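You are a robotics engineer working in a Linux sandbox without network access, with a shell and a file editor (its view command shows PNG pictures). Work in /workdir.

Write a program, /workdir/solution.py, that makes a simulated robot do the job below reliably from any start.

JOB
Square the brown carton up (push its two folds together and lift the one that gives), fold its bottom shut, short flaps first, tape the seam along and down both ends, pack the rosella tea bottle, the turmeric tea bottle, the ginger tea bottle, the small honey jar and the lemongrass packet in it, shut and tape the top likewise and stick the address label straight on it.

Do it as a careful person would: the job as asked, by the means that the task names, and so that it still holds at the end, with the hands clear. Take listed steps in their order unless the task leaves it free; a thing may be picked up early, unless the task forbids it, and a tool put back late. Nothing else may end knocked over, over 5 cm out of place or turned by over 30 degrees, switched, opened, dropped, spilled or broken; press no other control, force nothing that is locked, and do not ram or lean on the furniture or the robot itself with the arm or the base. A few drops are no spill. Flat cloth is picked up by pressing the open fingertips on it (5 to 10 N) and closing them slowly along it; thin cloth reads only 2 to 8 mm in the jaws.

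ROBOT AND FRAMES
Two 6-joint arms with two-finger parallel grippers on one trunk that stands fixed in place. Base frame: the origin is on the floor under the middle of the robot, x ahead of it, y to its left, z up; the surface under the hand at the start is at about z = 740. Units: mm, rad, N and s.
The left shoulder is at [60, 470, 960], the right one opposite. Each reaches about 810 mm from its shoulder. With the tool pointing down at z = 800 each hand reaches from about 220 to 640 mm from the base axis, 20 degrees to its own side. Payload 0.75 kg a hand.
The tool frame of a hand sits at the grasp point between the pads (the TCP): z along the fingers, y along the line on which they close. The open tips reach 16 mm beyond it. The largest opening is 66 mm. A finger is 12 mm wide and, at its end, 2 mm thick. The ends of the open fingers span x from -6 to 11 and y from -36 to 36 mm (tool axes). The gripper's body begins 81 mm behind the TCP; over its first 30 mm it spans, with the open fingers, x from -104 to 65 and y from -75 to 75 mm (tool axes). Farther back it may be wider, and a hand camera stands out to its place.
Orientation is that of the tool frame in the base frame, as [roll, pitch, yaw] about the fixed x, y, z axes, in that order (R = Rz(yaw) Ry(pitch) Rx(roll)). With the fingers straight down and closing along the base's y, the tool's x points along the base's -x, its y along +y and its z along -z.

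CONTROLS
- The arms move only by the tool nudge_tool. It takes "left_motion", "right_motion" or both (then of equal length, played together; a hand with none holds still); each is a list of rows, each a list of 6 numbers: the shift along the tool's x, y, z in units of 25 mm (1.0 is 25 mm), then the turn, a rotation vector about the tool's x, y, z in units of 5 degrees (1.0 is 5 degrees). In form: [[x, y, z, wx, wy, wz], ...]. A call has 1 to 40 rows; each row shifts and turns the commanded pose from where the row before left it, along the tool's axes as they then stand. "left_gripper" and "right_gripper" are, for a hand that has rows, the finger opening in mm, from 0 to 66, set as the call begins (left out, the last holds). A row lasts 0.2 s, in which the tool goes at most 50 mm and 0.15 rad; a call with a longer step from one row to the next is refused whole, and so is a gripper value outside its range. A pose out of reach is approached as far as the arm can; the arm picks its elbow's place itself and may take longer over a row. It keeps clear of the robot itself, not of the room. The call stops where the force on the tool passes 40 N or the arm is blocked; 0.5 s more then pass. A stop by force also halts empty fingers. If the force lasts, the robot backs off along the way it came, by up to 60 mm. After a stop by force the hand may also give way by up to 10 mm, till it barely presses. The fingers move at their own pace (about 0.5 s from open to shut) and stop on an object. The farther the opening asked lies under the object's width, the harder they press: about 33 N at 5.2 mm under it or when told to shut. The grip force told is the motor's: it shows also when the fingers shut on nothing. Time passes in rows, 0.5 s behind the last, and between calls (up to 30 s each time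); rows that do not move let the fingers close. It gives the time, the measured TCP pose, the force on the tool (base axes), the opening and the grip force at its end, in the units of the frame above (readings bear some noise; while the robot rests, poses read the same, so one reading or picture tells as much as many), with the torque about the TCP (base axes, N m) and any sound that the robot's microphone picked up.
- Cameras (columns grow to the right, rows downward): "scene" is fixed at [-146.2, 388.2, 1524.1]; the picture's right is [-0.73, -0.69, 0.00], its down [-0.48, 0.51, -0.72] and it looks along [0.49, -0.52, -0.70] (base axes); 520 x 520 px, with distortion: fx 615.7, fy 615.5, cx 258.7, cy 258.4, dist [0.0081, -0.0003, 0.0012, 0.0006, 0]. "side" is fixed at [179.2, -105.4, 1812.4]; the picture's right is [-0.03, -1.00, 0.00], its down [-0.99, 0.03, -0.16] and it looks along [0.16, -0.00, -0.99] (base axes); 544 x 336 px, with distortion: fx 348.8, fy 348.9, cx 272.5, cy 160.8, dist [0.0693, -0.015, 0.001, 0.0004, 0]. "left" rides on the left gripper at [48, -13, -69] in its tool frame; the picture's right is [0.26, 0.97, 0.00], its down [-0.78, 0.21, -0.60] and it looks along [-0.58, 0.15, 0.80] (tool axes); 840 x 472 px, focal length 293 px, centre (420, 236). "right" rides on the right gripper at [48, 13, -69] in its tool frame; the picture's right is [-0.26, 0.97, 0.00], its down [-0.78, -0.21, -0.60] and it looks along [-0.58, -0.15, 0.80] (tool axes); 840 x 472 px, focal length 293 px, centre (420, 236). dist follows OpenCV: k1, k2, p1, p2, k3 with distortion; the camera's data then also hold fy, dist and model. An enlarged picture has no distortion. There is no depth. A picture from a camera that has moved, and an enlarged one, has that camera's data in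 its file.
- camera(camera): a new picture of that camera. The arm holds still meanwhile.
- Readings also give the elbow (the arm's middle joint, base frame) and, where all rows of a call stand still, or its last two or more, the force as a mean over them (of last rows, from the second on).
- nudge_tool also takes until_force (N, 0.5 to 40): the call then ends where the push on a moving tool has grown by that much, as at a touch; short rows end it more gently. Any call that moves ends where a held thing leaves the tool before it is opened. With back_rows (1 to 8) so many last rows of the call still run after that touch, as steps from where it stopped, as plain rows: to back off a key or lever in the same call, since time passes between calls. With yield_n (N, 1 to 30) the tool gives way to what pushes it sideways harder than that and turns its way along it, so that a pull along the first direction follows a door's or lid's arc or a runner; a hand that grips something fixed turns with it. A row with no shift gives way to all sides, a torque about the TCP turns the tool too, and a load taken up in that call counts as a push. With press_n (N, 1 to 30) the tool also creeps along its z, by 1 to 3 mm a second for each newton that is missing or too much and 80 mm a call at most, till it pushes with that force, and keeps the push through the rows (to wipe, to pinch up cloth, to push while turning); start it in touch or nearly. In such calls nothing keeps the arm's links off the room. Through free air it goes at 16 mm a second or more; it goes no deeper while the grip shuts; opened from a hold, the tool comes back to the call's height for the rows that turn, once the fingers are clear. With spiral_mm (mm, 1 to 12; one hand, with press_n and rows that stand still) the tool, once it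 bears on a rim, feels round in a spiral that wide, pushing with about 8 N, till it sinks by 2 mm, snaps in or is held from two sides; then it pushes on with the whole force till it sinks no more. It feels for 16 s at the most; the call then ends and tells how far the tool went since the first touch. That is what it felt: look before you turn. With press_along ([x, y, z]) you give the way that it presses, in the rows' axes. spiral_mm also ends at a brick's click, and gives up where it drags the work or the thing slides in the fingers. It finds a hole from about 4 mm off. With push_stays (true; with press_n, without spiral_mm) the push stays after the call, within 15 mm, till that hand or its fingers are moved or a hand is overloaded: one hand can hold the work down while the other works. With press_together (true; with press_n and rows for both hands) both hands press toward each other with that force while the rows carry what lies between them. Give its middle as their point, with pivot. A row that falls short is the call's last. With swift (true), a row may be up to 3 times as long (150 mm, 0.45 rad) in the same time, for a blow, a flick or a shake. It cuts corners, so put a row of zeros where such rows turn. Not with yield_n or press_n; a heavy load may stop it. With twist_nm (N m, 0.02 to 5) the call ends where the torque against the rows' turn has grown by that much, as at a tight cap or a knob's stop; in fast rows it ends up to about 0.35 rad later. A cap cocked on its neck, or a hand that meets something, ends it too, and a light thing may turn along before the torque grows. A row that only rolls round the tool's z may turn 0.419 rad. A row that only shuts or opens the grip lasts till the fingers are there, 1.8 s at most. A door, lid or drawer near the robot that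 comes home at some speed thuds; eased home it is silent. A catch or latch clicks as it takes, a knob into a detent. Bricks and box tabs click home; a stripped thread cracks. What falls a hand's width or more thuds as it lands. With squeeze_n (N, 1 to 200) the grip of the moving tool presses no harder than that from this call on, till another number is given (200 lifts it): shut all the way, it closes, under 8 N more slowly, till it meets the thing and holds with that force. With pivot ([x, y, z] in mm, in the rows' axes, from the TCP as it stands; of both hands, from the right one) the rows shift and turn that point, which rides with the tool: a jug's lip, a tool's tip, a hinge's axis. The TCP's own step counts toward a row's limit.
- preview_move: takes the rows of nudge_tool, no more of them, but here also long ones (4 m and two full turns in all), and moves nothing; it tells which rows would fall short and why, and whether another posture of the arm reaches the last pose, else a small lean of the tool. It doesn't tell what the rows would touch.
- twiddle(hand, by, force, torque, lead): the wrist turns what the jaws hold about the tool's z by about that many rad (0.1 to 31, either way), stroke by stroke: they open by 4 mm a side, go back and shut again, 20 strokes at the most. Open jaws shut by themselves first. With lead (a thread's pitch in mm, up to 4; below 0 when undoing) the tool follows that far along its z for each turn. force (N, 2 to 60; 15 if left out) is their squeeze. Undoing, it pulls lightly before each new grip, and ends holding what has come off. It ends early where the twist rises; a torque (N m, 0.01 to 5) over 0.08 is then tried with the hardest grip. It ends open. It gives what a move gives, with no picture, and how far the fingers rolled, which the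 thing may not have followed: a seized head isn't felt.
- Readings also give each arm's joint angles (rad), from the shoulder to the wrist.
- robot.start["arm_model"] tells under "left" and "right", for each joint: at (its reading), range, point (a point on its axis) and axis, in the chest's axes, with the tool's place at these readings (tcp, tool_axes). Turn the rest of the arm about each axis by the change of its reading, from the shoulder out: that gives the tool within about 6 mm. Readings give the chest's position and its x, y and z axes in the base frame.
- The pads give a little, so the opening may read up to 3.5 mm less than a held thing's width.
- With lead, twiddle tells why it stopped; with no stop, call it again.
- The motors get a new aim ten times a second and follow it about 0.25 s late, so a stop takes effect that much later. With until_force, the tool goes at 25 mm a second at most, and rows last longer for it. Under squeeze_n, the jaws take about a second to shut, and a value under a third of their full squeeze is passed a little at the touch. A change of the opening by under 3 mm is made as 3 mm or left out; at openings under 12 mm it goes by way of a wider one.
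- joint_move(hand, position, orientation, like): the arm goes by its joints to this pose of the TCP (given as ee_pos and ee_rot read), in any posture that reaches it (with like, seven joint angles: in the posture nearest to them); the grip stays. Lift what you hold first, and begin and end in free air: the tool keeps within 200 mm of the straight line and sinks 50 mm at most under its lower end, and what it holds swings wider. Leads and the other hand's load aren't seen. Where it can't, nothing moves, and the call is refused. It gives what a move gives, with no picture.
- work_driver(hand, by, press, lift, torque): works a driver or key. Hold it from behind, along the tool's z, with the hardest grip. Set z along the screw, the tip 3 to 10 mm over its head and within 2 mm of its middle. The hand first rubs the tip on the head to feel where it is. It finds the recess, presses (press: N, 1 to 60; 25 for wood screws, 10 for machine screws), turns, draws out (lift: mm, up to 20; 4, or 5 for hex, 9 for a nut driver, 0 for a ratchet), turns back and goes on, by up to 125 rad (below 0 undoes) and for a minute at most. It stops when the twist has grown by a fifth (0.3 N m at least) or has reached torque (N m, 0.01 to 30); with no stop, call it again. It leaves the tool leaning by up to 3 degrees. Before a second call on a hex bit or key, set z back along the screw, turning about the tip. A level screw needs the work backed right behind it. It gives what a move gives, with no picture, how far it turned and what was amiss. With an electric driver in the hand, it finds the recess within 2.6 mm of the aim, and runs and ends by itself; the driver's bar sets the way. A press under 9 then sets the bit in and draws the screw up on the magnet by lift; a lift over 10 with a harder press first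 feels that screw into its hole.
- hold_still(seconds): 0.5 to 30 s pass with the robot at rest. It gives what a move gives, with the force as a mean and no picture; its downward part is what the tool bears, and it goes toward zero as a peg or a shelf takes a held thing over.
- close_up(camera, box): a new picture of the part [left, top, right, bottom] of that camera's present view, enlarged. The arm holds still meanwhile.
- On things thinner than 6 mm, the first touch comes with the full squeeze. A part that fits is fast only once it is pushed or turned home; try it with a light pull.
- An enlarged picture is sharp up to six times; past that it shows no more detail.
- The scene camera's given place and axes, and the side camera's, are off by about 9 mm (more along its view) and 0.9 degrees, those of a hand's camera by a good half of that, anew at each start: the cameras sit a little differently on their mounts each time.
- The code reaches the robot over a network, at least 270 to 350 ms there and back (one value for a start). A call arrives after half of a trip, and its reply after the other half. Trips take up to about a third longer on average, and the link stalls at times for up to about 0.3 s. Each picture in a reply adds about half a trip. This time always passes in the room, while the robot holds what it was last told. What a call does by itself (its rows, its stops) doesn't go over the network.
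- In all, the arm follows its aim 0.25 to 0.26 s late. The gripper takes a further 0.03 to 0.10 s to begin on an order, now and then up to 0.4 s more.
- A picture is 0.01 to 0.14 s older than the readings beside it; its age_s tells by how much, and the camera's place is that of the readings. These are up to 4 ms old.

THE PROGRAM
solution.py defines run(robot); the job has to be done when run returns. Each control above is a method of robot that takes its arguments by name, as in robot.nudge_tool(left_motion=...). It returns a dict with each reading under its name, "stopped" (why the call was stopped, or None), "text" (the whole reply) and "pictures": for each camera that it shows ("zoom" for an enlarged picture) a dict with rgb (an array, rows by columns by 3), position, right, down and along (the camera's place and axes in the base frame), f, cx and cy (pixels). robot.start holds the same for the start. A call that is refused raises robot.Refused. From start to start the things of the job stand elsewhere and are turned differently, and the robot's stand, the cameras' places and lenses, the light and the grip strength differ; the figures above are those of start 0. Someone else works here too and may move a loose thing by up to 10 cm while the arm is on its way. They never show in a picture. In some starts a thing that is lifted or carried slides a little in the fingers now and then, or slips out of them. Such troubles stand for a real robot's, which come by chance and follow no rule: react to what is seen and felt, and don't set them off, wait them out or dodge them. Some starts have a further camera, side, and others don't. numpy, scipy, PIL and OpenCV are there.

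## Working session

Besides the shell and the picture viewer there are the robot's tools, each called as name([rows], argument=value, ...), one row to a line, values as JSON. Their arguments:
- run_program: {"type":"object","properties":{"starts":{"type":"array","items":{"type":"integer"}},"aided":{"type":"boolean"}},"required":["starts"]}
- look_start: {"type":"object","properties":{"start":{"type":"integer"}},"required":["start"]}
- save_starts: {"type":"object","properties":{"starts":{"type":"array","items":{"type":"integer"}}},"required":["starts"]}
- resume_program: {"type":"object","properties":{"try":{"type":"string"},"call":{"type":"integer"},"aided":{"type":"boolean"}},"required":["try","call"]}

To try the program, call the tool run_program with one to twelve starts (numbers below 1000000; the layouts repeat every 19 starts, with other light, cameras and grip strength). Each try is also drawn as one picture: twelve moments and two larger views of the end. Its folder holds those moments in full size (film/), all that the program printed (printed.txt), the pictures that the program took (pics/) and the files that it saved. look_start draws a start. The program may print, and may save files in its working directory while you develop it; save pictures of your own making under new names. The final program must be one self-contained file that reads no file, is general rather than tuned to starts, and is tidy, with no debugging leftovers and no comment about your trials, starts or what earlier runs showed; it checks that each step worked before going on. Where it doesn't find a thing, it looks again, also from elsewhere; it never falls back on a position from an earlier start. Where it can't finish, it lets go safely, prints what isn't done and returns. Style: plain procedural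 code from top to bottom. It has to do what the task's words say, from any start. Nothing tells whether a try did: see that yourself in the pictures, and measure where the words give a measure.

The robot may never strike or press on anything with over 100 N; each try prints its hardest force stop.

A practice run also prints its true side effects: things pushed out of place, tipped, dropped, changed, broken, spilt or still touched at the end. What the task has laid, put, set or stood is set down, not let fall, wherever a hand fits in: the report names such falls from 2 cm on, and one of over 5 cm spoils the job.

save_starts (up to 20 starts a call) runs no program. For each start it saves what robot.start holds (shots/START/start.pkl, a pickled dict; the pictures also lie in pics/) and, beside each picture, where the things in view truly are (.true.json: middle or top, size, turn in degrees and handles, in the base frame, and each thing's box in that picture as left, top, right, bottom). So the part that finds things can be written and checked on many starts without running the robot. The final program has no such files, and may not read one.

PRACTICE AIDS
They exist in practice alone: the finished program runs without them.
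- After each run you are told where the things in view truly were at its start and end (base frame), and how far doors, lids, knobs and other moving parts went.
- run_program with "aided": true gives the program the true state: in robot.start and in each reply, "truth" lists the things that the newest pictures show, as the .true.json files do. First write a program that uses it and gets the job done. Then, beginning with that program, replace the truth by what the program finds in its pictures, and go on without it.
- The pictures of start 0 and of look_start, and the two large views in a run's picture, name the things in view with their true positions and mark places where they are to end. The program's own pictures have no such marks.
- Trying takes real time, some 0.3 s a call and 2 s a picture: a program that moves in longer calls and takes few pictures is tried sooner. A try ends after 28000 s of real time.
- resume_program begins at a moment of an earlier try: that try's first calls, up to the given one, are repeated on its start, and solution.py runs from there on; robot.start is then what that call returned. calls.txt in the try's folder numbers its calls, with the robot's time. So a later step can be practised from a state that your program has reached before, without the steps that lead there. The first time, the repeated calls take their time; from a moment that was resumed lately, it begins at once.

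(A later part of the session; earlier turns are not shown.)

```bash
cd /workdir/dev; cat s3.py
```

```text
SIDES = {"left": 1, "right": -1}


def edge_on(out, lean, camera):
    """A hand that leans toward out, with its closing line in that plane and its camera on the given side."""
    return axes(-Z * math.cos(rad(lean)) - out * math.sin(rad(lean)), camera)


def on_flap(B, out, fold, reach, R, clear, end=(2, 0, 15), along=0):
    """The pose with a fingertip off a flap's outer face (clear below 0: off its inner), and the way it pushes the flap."""
    c, s = math.cos(rad(fold)), math.sin(rad(fold))
    hinge, face = out * 76.8 if out[0] else out * 111.5 - Z * 3.5, out * c + Z * s
    point = hinge + reach * (Z * c - out * s) + clear * face + along * np.cross(Z, out)
    return B @ tip_at(point, R, end), -np.sign(clear) * B[:3, :3] @ face


def work_flaps(fingers, folds_, push=0, clear=2):
    """Take both hands along their flaps through these folds; fingers(hand, fold, clear) gives their poses."""
    ways = {hand: [fingers(hand, fold, clear) for fold in folds_] for hand in SIDES}
    move(*[[T for T, _ in way] for way in ways.values()], push={hand: way[-1][1] * push for hand, way in ways.items()}, step=6 + 6 * (clear > 9))
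    behind = [(way[-1][0] - tool(hand))[:3, 3] @ way[-1][1] for hand, way in ways.items()]
    st(f"fold {folds_[-1]} behind {np.round(behind)}"); cs()  #D
    if push and (max(behind) > 17 or max(np.linalg.norm((way[-1][0] - tool(hand))[:3, 3]) for hand, way in ways.items()) > 30):
        work_flaps(fingers, [folds_[-1] / 2, 0], clear=6)
        raise Trouble("a flap does not give")


def centre_carton():
    """Where the empty carton has strayed from the work place, take it back by an upright long flap."""
    for _ in range(2):
        B, fold, goal = G["carton"]["B"], G["carton"]["flaps"][1], raised(G["work"], G["carton"]["depth"])
        if G["packed"] or abs(fold) > 15 or (np.linalg.norm((B - goal)[:2, 3]) < 16 and turn_between(B, goal) < rad(5)):
            return
        D = pose([-76.8, 0, 0], Ry(rad(fold))) @ pose([0, 0, 62], down(-math.pi / 2))
        note("centre", show_frame(B))  #D
        go("right", raised(B @ D, 50), 40)
        mv("right", B @ D, step=8)
        set_grip("right", 0, squeeze_n=20)
        mv("right", [raised(B @ D, 8), raised(goal @ D, 8), goal @ D], step=4, turn=0.03)
        set_grip("right", 40, squeeze_n=200)
        mv("right", raised(goal @ D, 50), step=10)
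        place_carton(B=goal)
        look_at_carton(20, 15)


def fold_short_flaps():
    """Bend both short flaps in past level, askew enough to squeeze the open tube square; they spring back part of the way."""
    B, skew = G["carton"]["B"], np.interp(G["carton"]["shear"], (-6, 3), (36, 0)) * (not G["packed"])

    def fingers(hand, fold, clear):
        side, stages = SIDES[hand], (20, 90, 130, 145)
        lean = np.interp(fold, stages, (20 + 11 * side, 20, 12, 4))
        tilt = np.interp(fold, stages, (27, 30, 33, 33) if hand == "left" else (-12, -2, 12, 13))
        along = 32 + skew / 4 if hand == "left" else np.interp(fold, (90, 120), (skew * 3 / 4 - 32, -28))
        R = Ry(rad(tilt)) @ edge_on(side * Y, lean, X)
        return on_flap(B, side * Y, fold, np.interp(fold, stages, (52, 52, 50, 44)), R, clear, along=along)

    for hand in SIDES:
        go(hand, raised(fingers(hand, 0, 32)[0], 30), 0)
    work_flaps(fingers, [0], clear=27)
    work_flaps(fingers, [0], clear=6)
    for folds_, push in (([10, 20], 2), ([30, 45], 4), ([60], 4), ([75], 4), ([90], 4), ([110, 125], 4), ([110, 95, 80, 60], 0)):
        work_flaps(fingers, folds_, push)
    move(*[shifted(G["aim"][hand], B[:3, 1] * 30 * side + [0, 40 * side, 60]) for hand, side in SIDES.items()])
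    place_carton(flaps=[*G["carton"]["flaps"][:2], 72, 72])


def crease(side, peak):
    """Pinch a folded short flap toward its wall, to the peak angle or onto the goods, and ease it off; False if the hand stuck."""
    B, slant = G["carton"]["B"], rad(180 - peak)
    least = max(12.5, 3 + (1.75 + 38 * math.sin(slant)) / math.cos(slant))
    wall = 114.5 * side + 30 * math.tan(rad(G["carton"]["shear"]))

    def over_wall(opening, z):
        return B @ tip_at([30, wall + side * (max(0, opening - 48) - opening / 2), z], down(0, rad(20)), (2, 0, 15))

    def pinch(opening, z=-41, **options):
        try:
            mv("right", shifted(over_wall(opening, z), offset), push=[0, 0, -3 * (z < 0)], grip=opening, **options)
        except Trouble as why:
            if "left the tool" not in str(why):
                raise
            note("loose")  #D
            mv("right", shifted(over_wall(opening, z), offset), push=[0, 0, -3 * (z < 0)], **options)
        st(f"crease {opening:.0f}", ["right"]); spy()  #D

    go("right", over_wall(55, 100), 55)
    offset = settle("right", over_wall(55, 50), (1, 1, 0), 1.5)
    pinch(55, step=5)
    deep, openings = (tool("right") - G["aim"]["right"])[2, 3] < 10, [55]
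    for opening in np.linspace(48, least, max(2, int((48 - least) / 7) + 1)):
        if deep and gap("right") < openings[-1] + 2.5:
            pinch(opening, rest=2)
            openings.append(opening)
    for opening in openings[-2::-1]:
        pinch(opening, rest=2)
    pinch(55, 20, step=3)
    mv("right", over_wall(55, 100))
    return deep


def level_short_flaps():
    """Crease the short flaps ever more sharply till they stay level, for the long ones jam on them otherwise."""
    peaks = {1: 135, -1: 135}
    for _ in range(6):
        look_at_carton(10, 30)
        flaps = dict(zip(peaks, G["carton"]["flaps"][2:]))
        slack = [side for side in peaks if flaps[side] < 87 and peaks[side] < 171]
        if not slack:
            return
        for side in slack:
            peak = min(171, peaks[side] + (92 - flaps[side]) / 0.75)
            note("peak", side, peak)  #D
            if crease(side, peak):
                peaks[side], flaps[side] = peak, 90
        place_carton(flaps=[*G["carton"]["flaps"][:2], *flaps.values()])


def fold_long_flaps():
    """Bend both long flaps down; they spring back half way."""
    B, spread = G["carton"]["B"], 75 * math.sin(rad(max(0, -min(G["carton"]["flaps"][:2]))))

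    def fingers(hand, fold, clear):
        return on_flap(B, SIDES[hand] * X, fold, 52, B[:3, :3].T @ down(bearing(hand, B[:3, 3]), rad(40)), clear)

    for hand in SIDES:
        go(hand, raised(fingers(hand, 0, 37 + spread)[0], 55), 0)
    work_flaps(fingers, [0], clear=32 + spread)
    work_flaps(fingers, [0], 2 * (spread > 10), clear=6)
    for folds_, push in (([10, 20], 3), ([32], 4), ([45], 4), ([60, 75], 4), ([90], 6), ([75, 60, 45], 0)):
        work_flaps(fingers, folds_, push)
    move(*[shifted(G["aim"][hand], B[:3, 0] * 30 * side + Z * 50) for hand, side in SIDES.items()])
    place_carton(flaps=[47, 47, 90, 90])


def fold_flaps():
    """Fold the short flaps and then the long ones."""
    for _ in range(5):
        try:
            if min(G["carton"]["flaps"][2:]) < 55:
                centre_carton()
                fold_short_flaps()
                rest("left")
            if max(G["carton"]["flaps"][:2]) < 25:
                level_short_flaps()
                centre_carton()
            fold_long_flaps()
            rest("left")
            look_at_carton(15, 25)
            if min(G["carton"]["flaps"][:2]) > 33:
                return
        except Trouble as why:
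            note("TROUBLE", why)  #D
            if 1 < gap("right") < 50:
                set_grip("right", 55, squeeze_n=200)
            withdraw(*SIDES)
            rest()
            look_at_carton(25, 50)
    raise Trouble("the flaps do not stay folded")


def spread_flaps(peak):
    """Bend both long flaps outward, each with one finger of an open hand."""
    B = G["carton"]["B"]

    def fingers(hand, fold, clear):
        side = SIDES[hand]
        R = Rx(rad(-30)) @ edge_on(X, 24, Y) if hand == "left" else edge_on(-X, 10, Y)
        return on_flap(B, side * X, -fold, 55, R, -clear, (2, -33 * np.sign(side * R[0, 1]), 15), 10 * side)

    for hand in ("right", "left"):
        go(hand, raised(fingers(hand, 0, 27)[0], 50), 66)
    work_flaps(fingers, [0], clear=27)
    work_flaps(fingers, [0], clear=9)
    for folds_, push in (([10, 20], 3), ([30, 45], 4), ([60, peak], 4), ([55, 35], 0)):
        work_flaps(fingers, [min(fold, peak) for fold in folds_], push)
    move(*[raised(fingers(hand, 20, 12)[0], 60) for hand in SIDES])
    place_carton(flaps=[45 - peak, 45 - peak, *G["carton"]["flaps"][2:]])
```

```bash
cd /workdir/dev; for s in 4 5 6 7 9 10 13 15 18; do echo "== $s"; ./lg 080 $s -g "TROUB|FAIL|Trouble" | cut -c1-150 | head -8; done; cat dbg.py | head -110
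```

```text
== 4
## 080_start4
TROUBLE the jar is not where it was
TROUBLE a move was stopped (stopped in row 3 (left hand): the held thing left the tool; the commanded pose is now the measured one)
TROUBLE the bottle is not in the jaws
TROUBLE the bottle is not in the jaws
TROUBLE the bottle is not in the jaws
TROUBLE the bottle is not in the jaws
TROUBLE the bottle is not in the jaws
== 5
## 080_start5
TROUBLE a move was stopped (stopped in row 14 (left hand): the held thing left the tool; the commanded pose is now the measured one)
FAILED the goods cannot be seen None
CRASH ['make_room(busy_balls(plan))', 'look_for_goods()', 'sought(find_goods, "goods", views_of([400, 80, 790], 330))', 'raise Trouble(f"the {what} ca
== 6
## 080_start6
TROUBLE the tape gun does not follow the carton
TROUBLE the tape gun does not follow the carton
TROUBLE the blade does not cut the tape
TROUBLE a move was stopped (stopped in row 6 (right hand): the held thing left the tool; the commanded pose is now the measured one)
FAILED the goods cannot be seen None
CRASH ['look_for_goods()', 'sought(find_goods, "goods", views_of([400, 80, 790], 330))', 'raise Trouble(f"the {what} cannot be seen")', '<run_path>.Tr
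== 7
## 080_start7
FAILED the goods cannot be seen None
CRASH ['look_for_goods()', 'sought(find_goods, "goods", views_of([400, 80, 790], 330))', 'raise Trouble(f"the {what} cannot be seen")', '<run_path>.Tr
== 9
## 080_start9
TROUBLE the bottle is not where it was
TROUBLE the bottle is not where it was
TROUBLE the bottle is not where it was
TROUBLE the bottle is not where it was
TROUBLE the bottle is not where it was
TROUBLE the bottle is not where it was
TROUBLE the bottle is not where it was
== 10
## 080_start10
TROUBLE a move was stopped (stopped in row 12 (right hand): the force on the tool passed its limit at 40 N)
FAILED the flat carton cannot be seen None
CRASH ['move(**{hand: goal}, **options)', 'raise Trouble(f"a move was stopped ({stopped})")', '<run_path>.Trouble: a move was stopped (stopped in row 
== 13
## 080_start13
FAILED the carton does not open None
CRASH ['raise Trouble("the carton does not open")', '<run_path>.Trouble: the carton does not open'] None
== 15
## 080_start15
TROUBLE a move was stopped (stopped in row 11 (right hand): the force on the tool passed its limit at 40 N)
FAILED the flat carton cannot be seen None
CRASH ['move(**{hand: goal}, **options)', 'raise Trouble(f"a move was stopped ({stopped})")', '<run_path>.Trouble: a move was stopped (stopped in row 
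== 18
## 080_start18
TROUBLE a flap does not give
TROUBLE a flap does not give
TROUBLE the tape gun does not follow the carton
FAILED the right hand cannot reach [508. -137. 1057.] None
CRASH ['views = look_at_carton(15, 30, out=160)', 'views, believed, best = views_from_above((1, -1), out), dict(G["carton"]), (0, None)', 'go("right",


import time, pickle, json, builtins, copy
_log = open("log.txt", "w")
np.set_printoptions(precision=1, suppress=True, linewidth=220)
def note(*a):
    builtins.print(*[round(float(x), 2) if isinstance(x, (float, np.floating)) else x for x in a], file=_log, flush=True)
def show_frame(T): return f"({T[0,3]:.0f},{T[1,3]:.0f},{deg(math.atan2(-T[0,1],T[1,1])):.0f})"
REC, KEPT, TRUTH = [], [], {}
G["n"] = 0
def state():
    return copy.deepcopy({k: ({c: {a: b for a, b in w.items() if a not in ("rgb", "truth")} for c, w in v.items()} if k == "fixed" else v) for k, v in G.items() if k not in ("robot", "now", "last")})
_call = call
def call(name, **args):
    if REC and name not in ("camera", "close_up") or REC and REC[-1]["name"] not in ("camera", "close_up"): REC[-1]["G"] = state()
    r = _call(name, **args)
    G["n"] += 1
    REC.append({"name": name, "args": args, "n": G["n"], "reply": {k: v for k, v in r.items() if k not in ("pictures", "text")}})
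    for t in r.get("truth", []): TRUTH[t["name"]] = dict(t, n=G["n"])
    return r
_picture = picture
def picture(camera, box=None):
    v = _picture(camera, box); v["file"] = f"{G['n']:03d}_{'zoom' if box else camera}"; return v
def truth(name=None, age=0):
    F, d = G.get("frame", np.eye(4)), {}
    for n, t in TRUTH.items():
        if t["n"] < G["n"] - age: continue
        d[n] = t = dict(t)
        for k in ("centre", "top"):
            if t.get(k) is not None and np.ndim(t[k]) == 1: t[k] = at(F, t[k]).round(1)
        if t.get("yaw") is not None: t["yaw"] = round(t["yaw"] + deg(math.atan2(F[1, 0], F[0, 0])), 1)
    return d if name is None else d.get(name) or next((t for n, t in d.items() if n.endswith(name)), None)
def keep(tag, views):
    KEPT.append({"tag": tag, "n": G["n"], "views": [{k: v for k, v in w.items() if k not in ("rgb", "tint")} for w in views], "G": state(), "truth": truth(age=6)})
def st(tag="", hands=("left", "right")):
    s = f"{tag} #{G['n']} t={G['now']['time_s']:.0f}"
    for h in hands:
        T = tool(h); s += f" |{h[0]} {T[:3,3].round().astype(int)} e={(T[:3,3]-G['aim'][h][:3,3]).round().astype(int)} F={force(h).round().astype(int)} g={gap(h):.1f}"
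    if G["now"].get("heard"): s += f" <{G['now']['heard']}>"
    note(s)
def cs(tag=""):
    d = truth(); s = "   " + tag; c = d.get("brown carton")
    if c: s += f" C={np.array(c['centre']).astype(int)} {c['yaw']:g}/{c['tilt']}"
    for n, t in sorted(d.items()):
        if t.get("now") and abs(t["now"]) > 2 and "back wall" not in n and "carton" in n:
            w = n.split()[2:]; s += " " + w[0][0] + w[1][0] + f"={t['now']:.0f}"
    note(s)
def _goods(age): return {n: t for n, t in truth(age=age).items() if n.endswith(("bottle", "jar", "packet"))}
def fit_frame():
    if not TRUTH: return
    mine = np.array([T[:2, 3] for T in G["goods"].values()] + [G["label"][:2, 3]])
    a = np.array([t["centre"][:2] for n, t in truth(age=99).items() if n.endswith(("bottle", "jar", "packet", "address label"))], float)
    b = mine[np.linalg.norm(mine - a[:, None], axis=2).argmin(1)]; A, B = a - a.mean(0), b - b.mean(0)
    t = math.atan2((A[:, 0] * B[:, 1] - A[:, 1] * B[:, 0]).sum(), (A * B).sum()); G["frame"] = pose([*b.mean(0), 0], Rz(t)) @ pose([*-a.mean(0), 0])
    g = truth("tape gun", 99)
    note("frame", round(deg(t), 1), b.mean(0) - a.mean(0), "resid", np.linalg.norm(at(G["frame"], np.c_[a, 0 * a[:, 0]])[:, :2] - b, axis=1).max(), {k: int(v) for k, v in G["table"].items()}, "gun", g and (g["centre"][:2] - G["gun"][:2, 3], round(g["yaw"] - deg(heading_of(G["gun"])), 1)))
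    audit_carton("flat", 99)
def audit_goods(recent=False):
    mine = np.array([T[:2, 3] for T in G["goods"].values()]).reshape(-1, 2); out = []
    for n, t in _goods(6).items():
        d = np.linalg.norm(mine - t["centre"][:2], axis=1).min() if len(mine) else 99
        if d > 2.5 or t.get("tilt", 0) > 3:
            if "carton" in G and np.abs(at(inv(G["carton"]["B"]), t["centre"])[:2]).max() < 110 and abs(at(inv(G["carton"]["B"]), t["centre"])[0]) < 78: continue
            out.append(f"{n.split()[0]} {t['centre'].round()} tilt {t.get('tilt')} off {d:.0f}")
    if out: note("   GOODS OFF", *out)
def audit_carton(tag, age=6):
    d = truth(age=age); c = d.get("brown carton")
    if tag == "flat":
        if c: note("   flat off", G["flat"][:2, 3] - c["centre"][:2], round(deg(heading_of(G["flat"])) - c["yaw"] - 90, 1))
        return
    k = G["carton"]; B = k["B"]; s = f"{tag} #{G['n']} {show_frame(B)} shear {k['shear']:.0f} flaps {np.round(k['flaps']).astype(int)}"
    if c:
        g = lambda n: (d.get("brown carton " + n) or {}).get("now")
        th = g("left wall") or g("right wall") or 90; side = 1 if k["depth"] > 200 else -1
        root = at(B, [-76.8 * side * math.cos(rad(k["shear"])), -76.8 * side * math.sin(rad(k["shear"])), -65.5])
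        w = "bottom" if side > 0 else "top"
        s += f" | off {root - c['centre']} yaw {deg(wrapped(math.atan2(-B[0,1],B[1,1]) - rad(c['yaw'] + 90), math.pi)):.1f} th {th:.0f} {[g(n + ' ' + w + ' flap') for n in (('back', 'front') if side > 0 else ('front', 'back')) + (('left', 'right') if side > 0 else ('left', 'right'))]}"
    note(s)
def true_gun(age):
    g = truth("tape gun", age)
    if not g: return None
    d = unit(g["centre"] - at(G.get("frame", np.eye(4)), g["handles"][0])); z = unit(np.cross(d, -tool("right")[:3, 1]))
    return pose(g["centre"], np.column_stack([d, np.cross(z, d), z]) @ Rz(-math.atan2(17, 103.4)))
def audit_gun(K):
    T = true_gun(4)
    if T is not None: note("     gun off: centre", at(inv(T), K[:3, 3]), "roller", at(inv(T) @ K, ROLLER) - ROLLER)
def audit_roller(station, push, heard):
    B = G["carton"]["B"]; s = f"roll #{G['n']} {np.round(station).astype(int)} {np.round(push, 1)} fk {at(inv(B) @ tool('right'), G['point']['right']).round().astype(int)} {heard if heard != 'None' else ''}"
    T = true_gun(0)
    if T is not None: s += f" true {at(inv(B) @ T, ROLLER).round().astype(int)} g {gap('right'):.1f}"
    note(s)
def spy():
    if G.get("spy"): call("camera", camera="side" if "side" in G["fixed"] else "scene")
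    cs()
def _near(kind, p, age=4):
    ts = [t for n, t in _goods(age).items() if n.endswith(kind)]
    return min(ts, key=lambda t: np.linalg.norm(t["centre"] - p)) if ts else None
def audit_held(name, T0, T):
    c = [0, 0, kind_of(name)["height"] / 2]; t = _near(name.split()[0], at(T, c))
    if t: note("     held off: before", at(inv(T0), t["centre"]) - c, "after", at(inv(T), t["centre"]) - c, "tilt", t.get("tilt"), round(deg(math.acos(min(1, T0[2, 2]))), 1), round(deg(math.acos(min(1, T[2, 2]))), 1))
def audit_packed(name, T):
    c = [0, 0, kind_of(name)["height"] / 2]; t = _near(name.split()[0], at(T, c), 6)
    if t: note("     true", at(inv(G["carton"]["B"]), t["centre"]), "tilt", t.get("tilt"))
def audit_label(L):
    t = truth("address label", 6)
    if t: note("     label", at(inv(L), t["centre"]), "yaw", round(deg(wrapped(rad(t["yaw"] + 90) - heading_of(L), math.pi)), 1), "tilt", t.get("tilt"))
```

```bash
cd /workdir/dev; ./lg 080 18 3 3 -v "crease" | cut -c1-210 | sed -n 18,75p
```

```text
 C=[325 -242 881] -21.2/90 lb=137 lw=92 rb=136 rw=92
fold 60 behind [0. 0.] #265 t=546 |l [276 -168 984] e=[-1 0 0] F=[6 -20 3] g=0.0 |r [422 -193 986] e=[0 0 0] F=[9 6 2] g=0.0
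 C=[330 -232 881] -19.2/90 lb=85 lw=87 rb=71 rw=87
carton 0.52 #278 (359,-160,71) shear -3 flaps [-1 4 82 72] | off [0.3 1.9 0.5] yaw 0.7 th 87 [-0.3, 0.6, 85.4, 71.0]
peak 1 148.57
 C=[330 -231 881] -19.2/90 lb=137 lw=87 rb=71
 C=[329 -230 881] -18.2/90 lb=139 lw=87 rb=71
loose
 C=[333 -233 881] -18.2/90 lb=145 lw=87 rb=71
 C=[334 -233 881] -18.2/90 lb=153 lw=87 rb=71
 C=[334 -233 881] -18.2/90 lb=147 lw=87 rb=71
 C=[334 -233 881] -18.2/90 lb=141 lw=87 rb=71
 C=[332 -232 881] -18.2/90 lb=138 lw=87 rb=71
 C=[328 -229 881] -18.2/90 lb=109 lw=87 rb=71 rw=87
peak -1 161.11
 C=[328 -229 881] -18.2/90 lb=89 rb=143 rw=87
 C=[331 -228 881] -18.2/90 lb=89 rb=139 rw=87
 C=[331 -230 881] -17.2/90 lb=89 rb=145 rw=87
 C=[332 -232 881] -17.2/90 lb=89 rb=151 rw=87
 C=[334 -234 881] -16.2/90 lb=89 rb=158 rw=87
 C=[334 -234 881] -16.2/90 lb=89 rb=166 rw=87
 C=[336 -235 881] -16.2/90 lb=89 rb=157 rw=87
 C=[334 -235 881] -16.2/90 lb=89 rb=151 rw=87
 C=[334 -235 881] -16.2/90 lb=89 rb=144 rw=87
 C=[334 -235 881] -16.2/90 lb=89 rb=140 rw=87
 C=[335 -235 881] -16.2/90 lb=89 rb=139 rw=87
 C=[343 -236 881] -17.2/90 lb=89 rb=96 rw=87
carton 0.52 #316 (370,-163,74) shear -3 flaps [-2 4 86 94] | off [0.2 1.3 0.5] yaw 1.0 th 87 [-0.3, 0.6, 88.9, 95.6]
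peak 1 156.99
 C=[343 -236 881] -17.2/90 lb=138 lw=87 rb=96
 C=[344 -237 881] -16.2/90 lb=140 lw=87 rb=96
 C=[346 -237 881] -16.2/90 lb=145 lw=87 rb=96
 C=[346 -238 881] -16.2/90 lb=152 lw=87 rb=96
 C=[345 -237 881] -16.2/90 lb=160 lw=87 rb=96
 C=[344 -235 881] -16.2/90 lb=152 lw=87 rb=96
 C=[345 -236 881] -16.2/90 lb=145 lw=87 rb=96
 C=[345 -236 881] -16.2/90 lb=139 lw=87 rb=96
 C=[343 -234 881] -16.2/90 lb=135 lw=87 rb=96
 C=[340 -232 881] -16.2/90 lb=96 lw=87 rb=96 rw=87
carton 0.51 #338 (363,-158,75) shear -2 flaps [-2 4 93 92] | off [-0.1 1.2 0.5] yaw 0.8 th 87 [-0.3, 0.6, 96.0, 95.5]
centre (363,-158,75)
carton 0.51 #354 (355,-164,67) shear -2 flaps [-3 6 93 91] | off [-1.5 -0.9 0.5] yaw -0.7 th 87 [-0.3, 1.4, 95.7, 95.5]
fold 0 behind [1. 1.] #361 t=724 |l [395 -52 1010] e=[0 1 -1] F=[1 -2 3] g=0.0 |r [305 -274 1012] e=[-1 0 0] F=[0 0 4] g=0.0
 C=[324 -233 881] -22.2/90 lb=96 lw=87 rb=96 rw=87
fold 0 behind [1. 0.] #362 t=726 |l [384 -80 1012] e=[0 1 0] F=[-6 11 -3] g=0.0 |r [317 -246 1011] e=[-1 0 -1] F=[-3 -4 -2] g=0.0
 C=[323 -234 881] -22.2/90 lb=96 lw=87 rb=96 rw=87
fold 20 behind [16. 3.] #363 t=728 |l [392 -89 1009] e=[17 11 0] F=[-4 18 0] g=0.0 |r [326 -230 1006] e=[0 -4 -3] F=[-6 -10 0] g=0.0
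 C=[327 -226 881] -26.2/90 bb=14 fb=13 lb=96 lw=87 rb=96 rw=87
fold 32 behind [18. 1.] #364 t=729 |l [395 -96 1004] e=[24 14 -1] F=[-3 17 0] g=0.0 |r [329 -221 1001] e=[0 -4 -4] F=[-9 -11 0] g=0.0
 C=[330 -215 881] -29.2/90 bb=32 fb=15 lb=96 lw=87 rb=96 rw=87
fold 0 behind [1. -0.] #365 t=732 |l [384 -79 1011] e=[1 1 0] F=[8 -14 2] g=0.0 |r [317 -246 1011] e=[0 1 -1] F=[5 5 0] g=0.0
 C=[324 -225 881] -24.2/90 bb=13 lb=93 lw=88 rb=96 rw=88
TROUBLE a flap does not give
carton 0.53 #380 (357,-156,66) shear -1 flaps [11 -2 90 91] | off [-0.3 -1. 0.5] yaw -0.2 th 88 [12.9, 1.4, 93.3, 95.5]
carton 0.53 #388 (357,-156,66) shear -1 flaps [12 -2 90 91] | off [-0.4 -0.6 0.5] yaw -0.3 th 88 [12.9, 1.4, 93.3, 95.5]
fold 0 behind [0. 1.] #395 t=783 |l [399 -46 1009] e=[-1 1 -3] F=[2 -1 4] g=0.0 |r [304 -265 1011] e=[-1 -1 -1] F=[1 0 4] g=0.0
 C=[324 -225 881] -24.2/90 bb=13 lb=93 lw=88 rb=96 rw=88
fold 0 behind [-0. 1.] #396 t=785 |l [387 -73 1010] e=[-1 0 -1] F=[-7 10 -2] g=0.0 |r [316 -238 1011] e=[-1 0 0] F=[-4 -4 -2] g=0.0
```

```bash
cd /workdir/dev; ./lg 080 18 3 3 -v "crease" | cut -c1-190 | sed -n 76,125p; cat kp.py; cat see.py | sed -n '/^def fit(/,/^def refined/p'
```

```text
 C=[324 -225 881] -24.2/90 bb=13 lb=93 lw=88 rb=96 rw=88
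fold 20 behind [9. 2.] #397 t=787 |l [389 -87 1008] e=[10 7 -1] F=[-3 16 0] g=0.0 |r [325 -220 1007] e=[-1 -3 -2] F=[-6 -9 -1] g=0.0
 C=[328 -213 881] -27.2/90 bb=26 fb=10 lb=93 lw=87 rb=96 rw=87
fold 32 behind [16. 1.] #398 t=788 |l [393 -90 1004] e=[18 13 -1] F=[-3 18 2] g=0.0 |r [330 -213 1001] e=[0 -5 -4] F=[-8 -11 1] g=0.0
 C=[331 -207 881] -29.2/90 bb=36 fb=14 lb=93 lw=87 rb=96 rw=87
fold 45 behind [16. -0.] #399 t=789 |l [398 -94 994] e=[27 17 -4] F=[-1 18 1] g=0.0 |r [334 -206 992] e=[0 -6 -6] F=[-10 -13 1] g=0.0
 C=[341 -200 881] -30.2/90 bb=56 fb=14 lb=93 lw=87 rb=96 rw=87
fold 0 behind [1. -0.] #400 t=792 |l [388 -72 1011] e=[1 1 -1] F=[8 -14 2] g=0.0 |r [317 -237 1011] e=[-1 1 -1] F=[4 5 0] g=0.0
 C=[332 -209 881] -25.2/90 bb=26 lb=93 lw=87 rb=95 rw=87
TROUBLE a flap does not give
carton 0.54 #415 (367,-139,65) shear -2 flaps [27 4 90 91] | off [0.1 2.7 0.5] yaw 0.3 th 87 [26.5, 1.5, 93.2, 95.4]
fold 0 behind [1. 0.] #422 t=831 |l [409 -32 1011] e=[0 1 -1] F=[2 0 4] g=0.0 |r [315 -243 1012] e=[0 0 0] F=[1 0 3] g=0.0
 C=[332 -209 881] -25.2/90 bb=26 lb=93 lw=87 rb=95 rw=87
fold 0 behind [0. 1.] #423 t=833 |l [398 -56 1012] e=[0 1 0] F=[-7 9 -2] g=0.0 |r [327 -221 1011] e=[0 -1 -1] F=[-4 -4 -2] g=0.0
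 C=[332 -208 883] -25.2/91 bb=26 lb=93 lw=87 rb=95 rw=87
fold 20 behind [2. 1.] #424 t=835 |l [392 -73 1006] e=[2 3 -3] F=[-5 13 0] g=0.0 |r [336 -202 1007] e=[0 -2 -3] F=[-6 -8 0] g=0.0
 C=[343 -194 882] -26.2/90 bb=37 fb=7 lb=93 lw=87 rb=95 rw=87
fold 32 behind [7. 1.] #425 t=836 |l [394 -78 1000] e=[9 8 -5] F=[-4 17 -1] g=0.0 |r [341 -196 1000] e=[1 -5 -5] F=[-8 -12 0] g=0.0
 C=[351 -191 881] -25.2/90 bb=50 fb=11 lb=93 lw=87 rb=95 rw=87
fold 45 behind [10. -0.] #426 t=837 |l [399 -82 994] e=[18 12 -4] F=[-2 16 2] g=0.0 |r [345 -189 992] e=[1 -7 -6] F=[-8 -12 0] g=0.0
 C=[358 -184 881] -26.2/90 bb=63 fb=11 lb=93 lw=87 rb=95 rw=87
fold 75 behind [-11. -5.] #427 t=839 |l [366 -110 966] e=[-9 -3 -9] F=[0 -2 5] g=0.0 |r [348 -171 969] e=[-3 -2 -6] F=[1 0 5] g=0.0
 C=[364 -162 881] -26.2/90 bb=72 lb=93 lw=87 rb=95 rw=87
fold 90 behind [-13. -9.] #428 t=841 |l [366 -110 949] e=[-8 -1 -13] F=[-3 3 5] g=0.0 |r [348 -170 953] e=[-3 -3 -9] F=[0 0 3] g=0.0
 C=[365 -159 881] -26.2/90 bb=86 lb=93 lw=87 rb=95 rw=87
fold 45 behind [1. -0.] #429 t=844 |l [380 -93 999] e=[-1 1 1] F=[6 -13 0] g=0.0 |r [344 -182 997] e=[0 0 -1] F=[4 6 0] g=0.0
 C=[365 -159 881] -26.2/90 bb=45 lb=94 lw=87 rb=95 rw=87
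carton 0.31 #442 (378,-139,67) shear -6 flaps [44 47 90 94] | off [-25.3 -46.5 0.5] yaw 3.1 th 87 [45.0, 1.5, 94.5, 95.3]
carton 0.52 #442 (403,-87,65) shear -3 flaps [47 50 90 90] | off [1. 4.4 0.5] yaw 0.9 th 87 [45.0, 1.5, 94.5, 95.3]
"""load the program's modules and the kept views of a try"""
import sys,pickle,glob,os,time
_M='lib cam cal see room find'.split()+[os.path.basename(f)[:-3] for f in sorted(glob.glob('/workdir/dev/s[0-9].py'))]
for _f in _M: exec(compile(open(f'/workdir/dev/{_f}.py').read(),_f,'exec'))
np.set_printoptions(precision=2,suppress=True,linewidth=200)
def note(*a): print(*[round(float(x),2) if isinstance(x,(float,np.floating)) else x for x in a])
keep=st=cs=audit_goods=audit_carton=lambda *a,**k:0
def show_frame(T): return f"({T[0,3]:.1f},{T[1,3]:.1f},{deg(math.atan2(-T[0,1],T[1,1])):.1f})"
def rdir(run,start): return glob.glob(f'/workdir/runs/{run:03d}_start{start}')[0]
def kept(run,start,tag=None):
    K=pickle.load(open(rdir(run,start)+'/kept.pkl','rb'))
    for k in K: k['dir']=rdir(run,start)
    return [k for k in K if tag is None or k['tag'].startswith(tag)]
import functools
@functools.lru_cache(None)
def picfiles(d):
    ns=[r['n'] for r in pickle.load(open(d+'/rec.pkl','rb')) if r['name'] in('camera','close_up')]
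    fs=sorted(glob.glob(d+'/pics/*.png'),key=lambda f:int(os.path.basename(f).split('_')[0]))
    return dict(zip(ns[::-1],fs[::-1]))
def use(k):
    G.update(pickle.loads(pickle.dumps(k['G']))); vs=[]
    for v in k['views']:
        vs.append(dict(v,rgb=cv2.imread(picfiles(k['dir'])[int(v['file'].split('_')[0])])[:,:,::-1].copy()))
    return vs
def show(ims,c=3,f='/tmp/a.png'):
    ims=[i if i.dtype==np.uint8 else (np.clip(i,0,1)*255).astype(np.uint8) for i in ims]
    h=max(i.shape[0] for i in ims); w=max(i.shape[1] for i in ims)
    ims=[np.pad(i if i.ndim==3 else np.dstack([i]*3),((0,h-i.shape[0]),(0,w-i.shape[1]),(0,0))) for i in ims]
    c=min(c,len(ims)); ims+=[ims[0]*0]*(-len(ims)%c)
    cv2.imwrite(f,np.vstack([np.hstack(ims[i:i+c]) for i in range(0,len(ims),c)])[:,:,::-1])
def outline(v,parts,col=(0,255,0)):
    im=v['rgb'].copy() if 'im' not in v else v['im']
    for p in parts: cv2.polylines(im,[cv2.convexHull((project(v,p)*8).astype(np.int32))],True,col,1,cv2.LINE_AA,3)
    return im
def fit(views, model, spans, panels=None, dark=False):
    """The numbers, within their spans, that lay a model's outlines on the views' edges, and how well (0 to 1)."""
    x, spans, score = np.zeros(len(spans)), np.array(spans, float), 0
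    steps = np.stack(np.meshgrid(*[np.linspace(-1, 1, (41, 21, 13, 7, 5)[len(x) - 1])] * len(x)), -1).reshape(-1, len(x))
    images = [tint(view) for view in views]
    for image in [] if dark else images:
        robot = cv2.erode(is_robot(image).astype(np.uint8), np.ones((5, 5), np.uint8))
        image[cv2.dilate(robot, np.ones((11, 11), np.uint8)) > 0] = math.nan
    for share in (1, 0.4, 0.15, 0.06):
        reach = int(4 + 2.5 * share * spans.max())
        found = [profiles(view, image, model, x, reach, panels(x) if panels else []) for view, image in zip(views, images)]
        strength, shifts = np.vstack([f[0] for f in found]), np.vstack([f[1] for f in found])
        if len(strength) < 10:
            return x, 0
        blur = max(0.3, share * np.abs(shifts * spans).mean(0).max() * (steps[1] - steps[0]).max())
        index = np.clip(np.rint(2 * (shifts @ (steps * spans * share).T + reach)).astype(int), 0, 4 * reach)
        scores = np.take_along_axis(cv2.GaussianBlur(strength, (6 * int(blur) + 3, 1), blur), index, 1).mean(0)
        x, score = x + steps[scores.argmax()] * spans * share, scores.max()
    return x, score


def sharpest(views, point, number=20):
    """The views that show a point largest."""
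    sizes = [view["K"][0, 0] / at(inv(view["T"]), point)[2] for view in views]
    shown = [np.all(np.abs(project(view, point)[::-1] / view["size"] - 0.5) < 0.48) for view in views]
    return [views[i] for i in np.argsort(sizes)[::-1] if shown[i] and sizes[i] > 0][:number]


def refined(views, T, parts, spans, **options):
```

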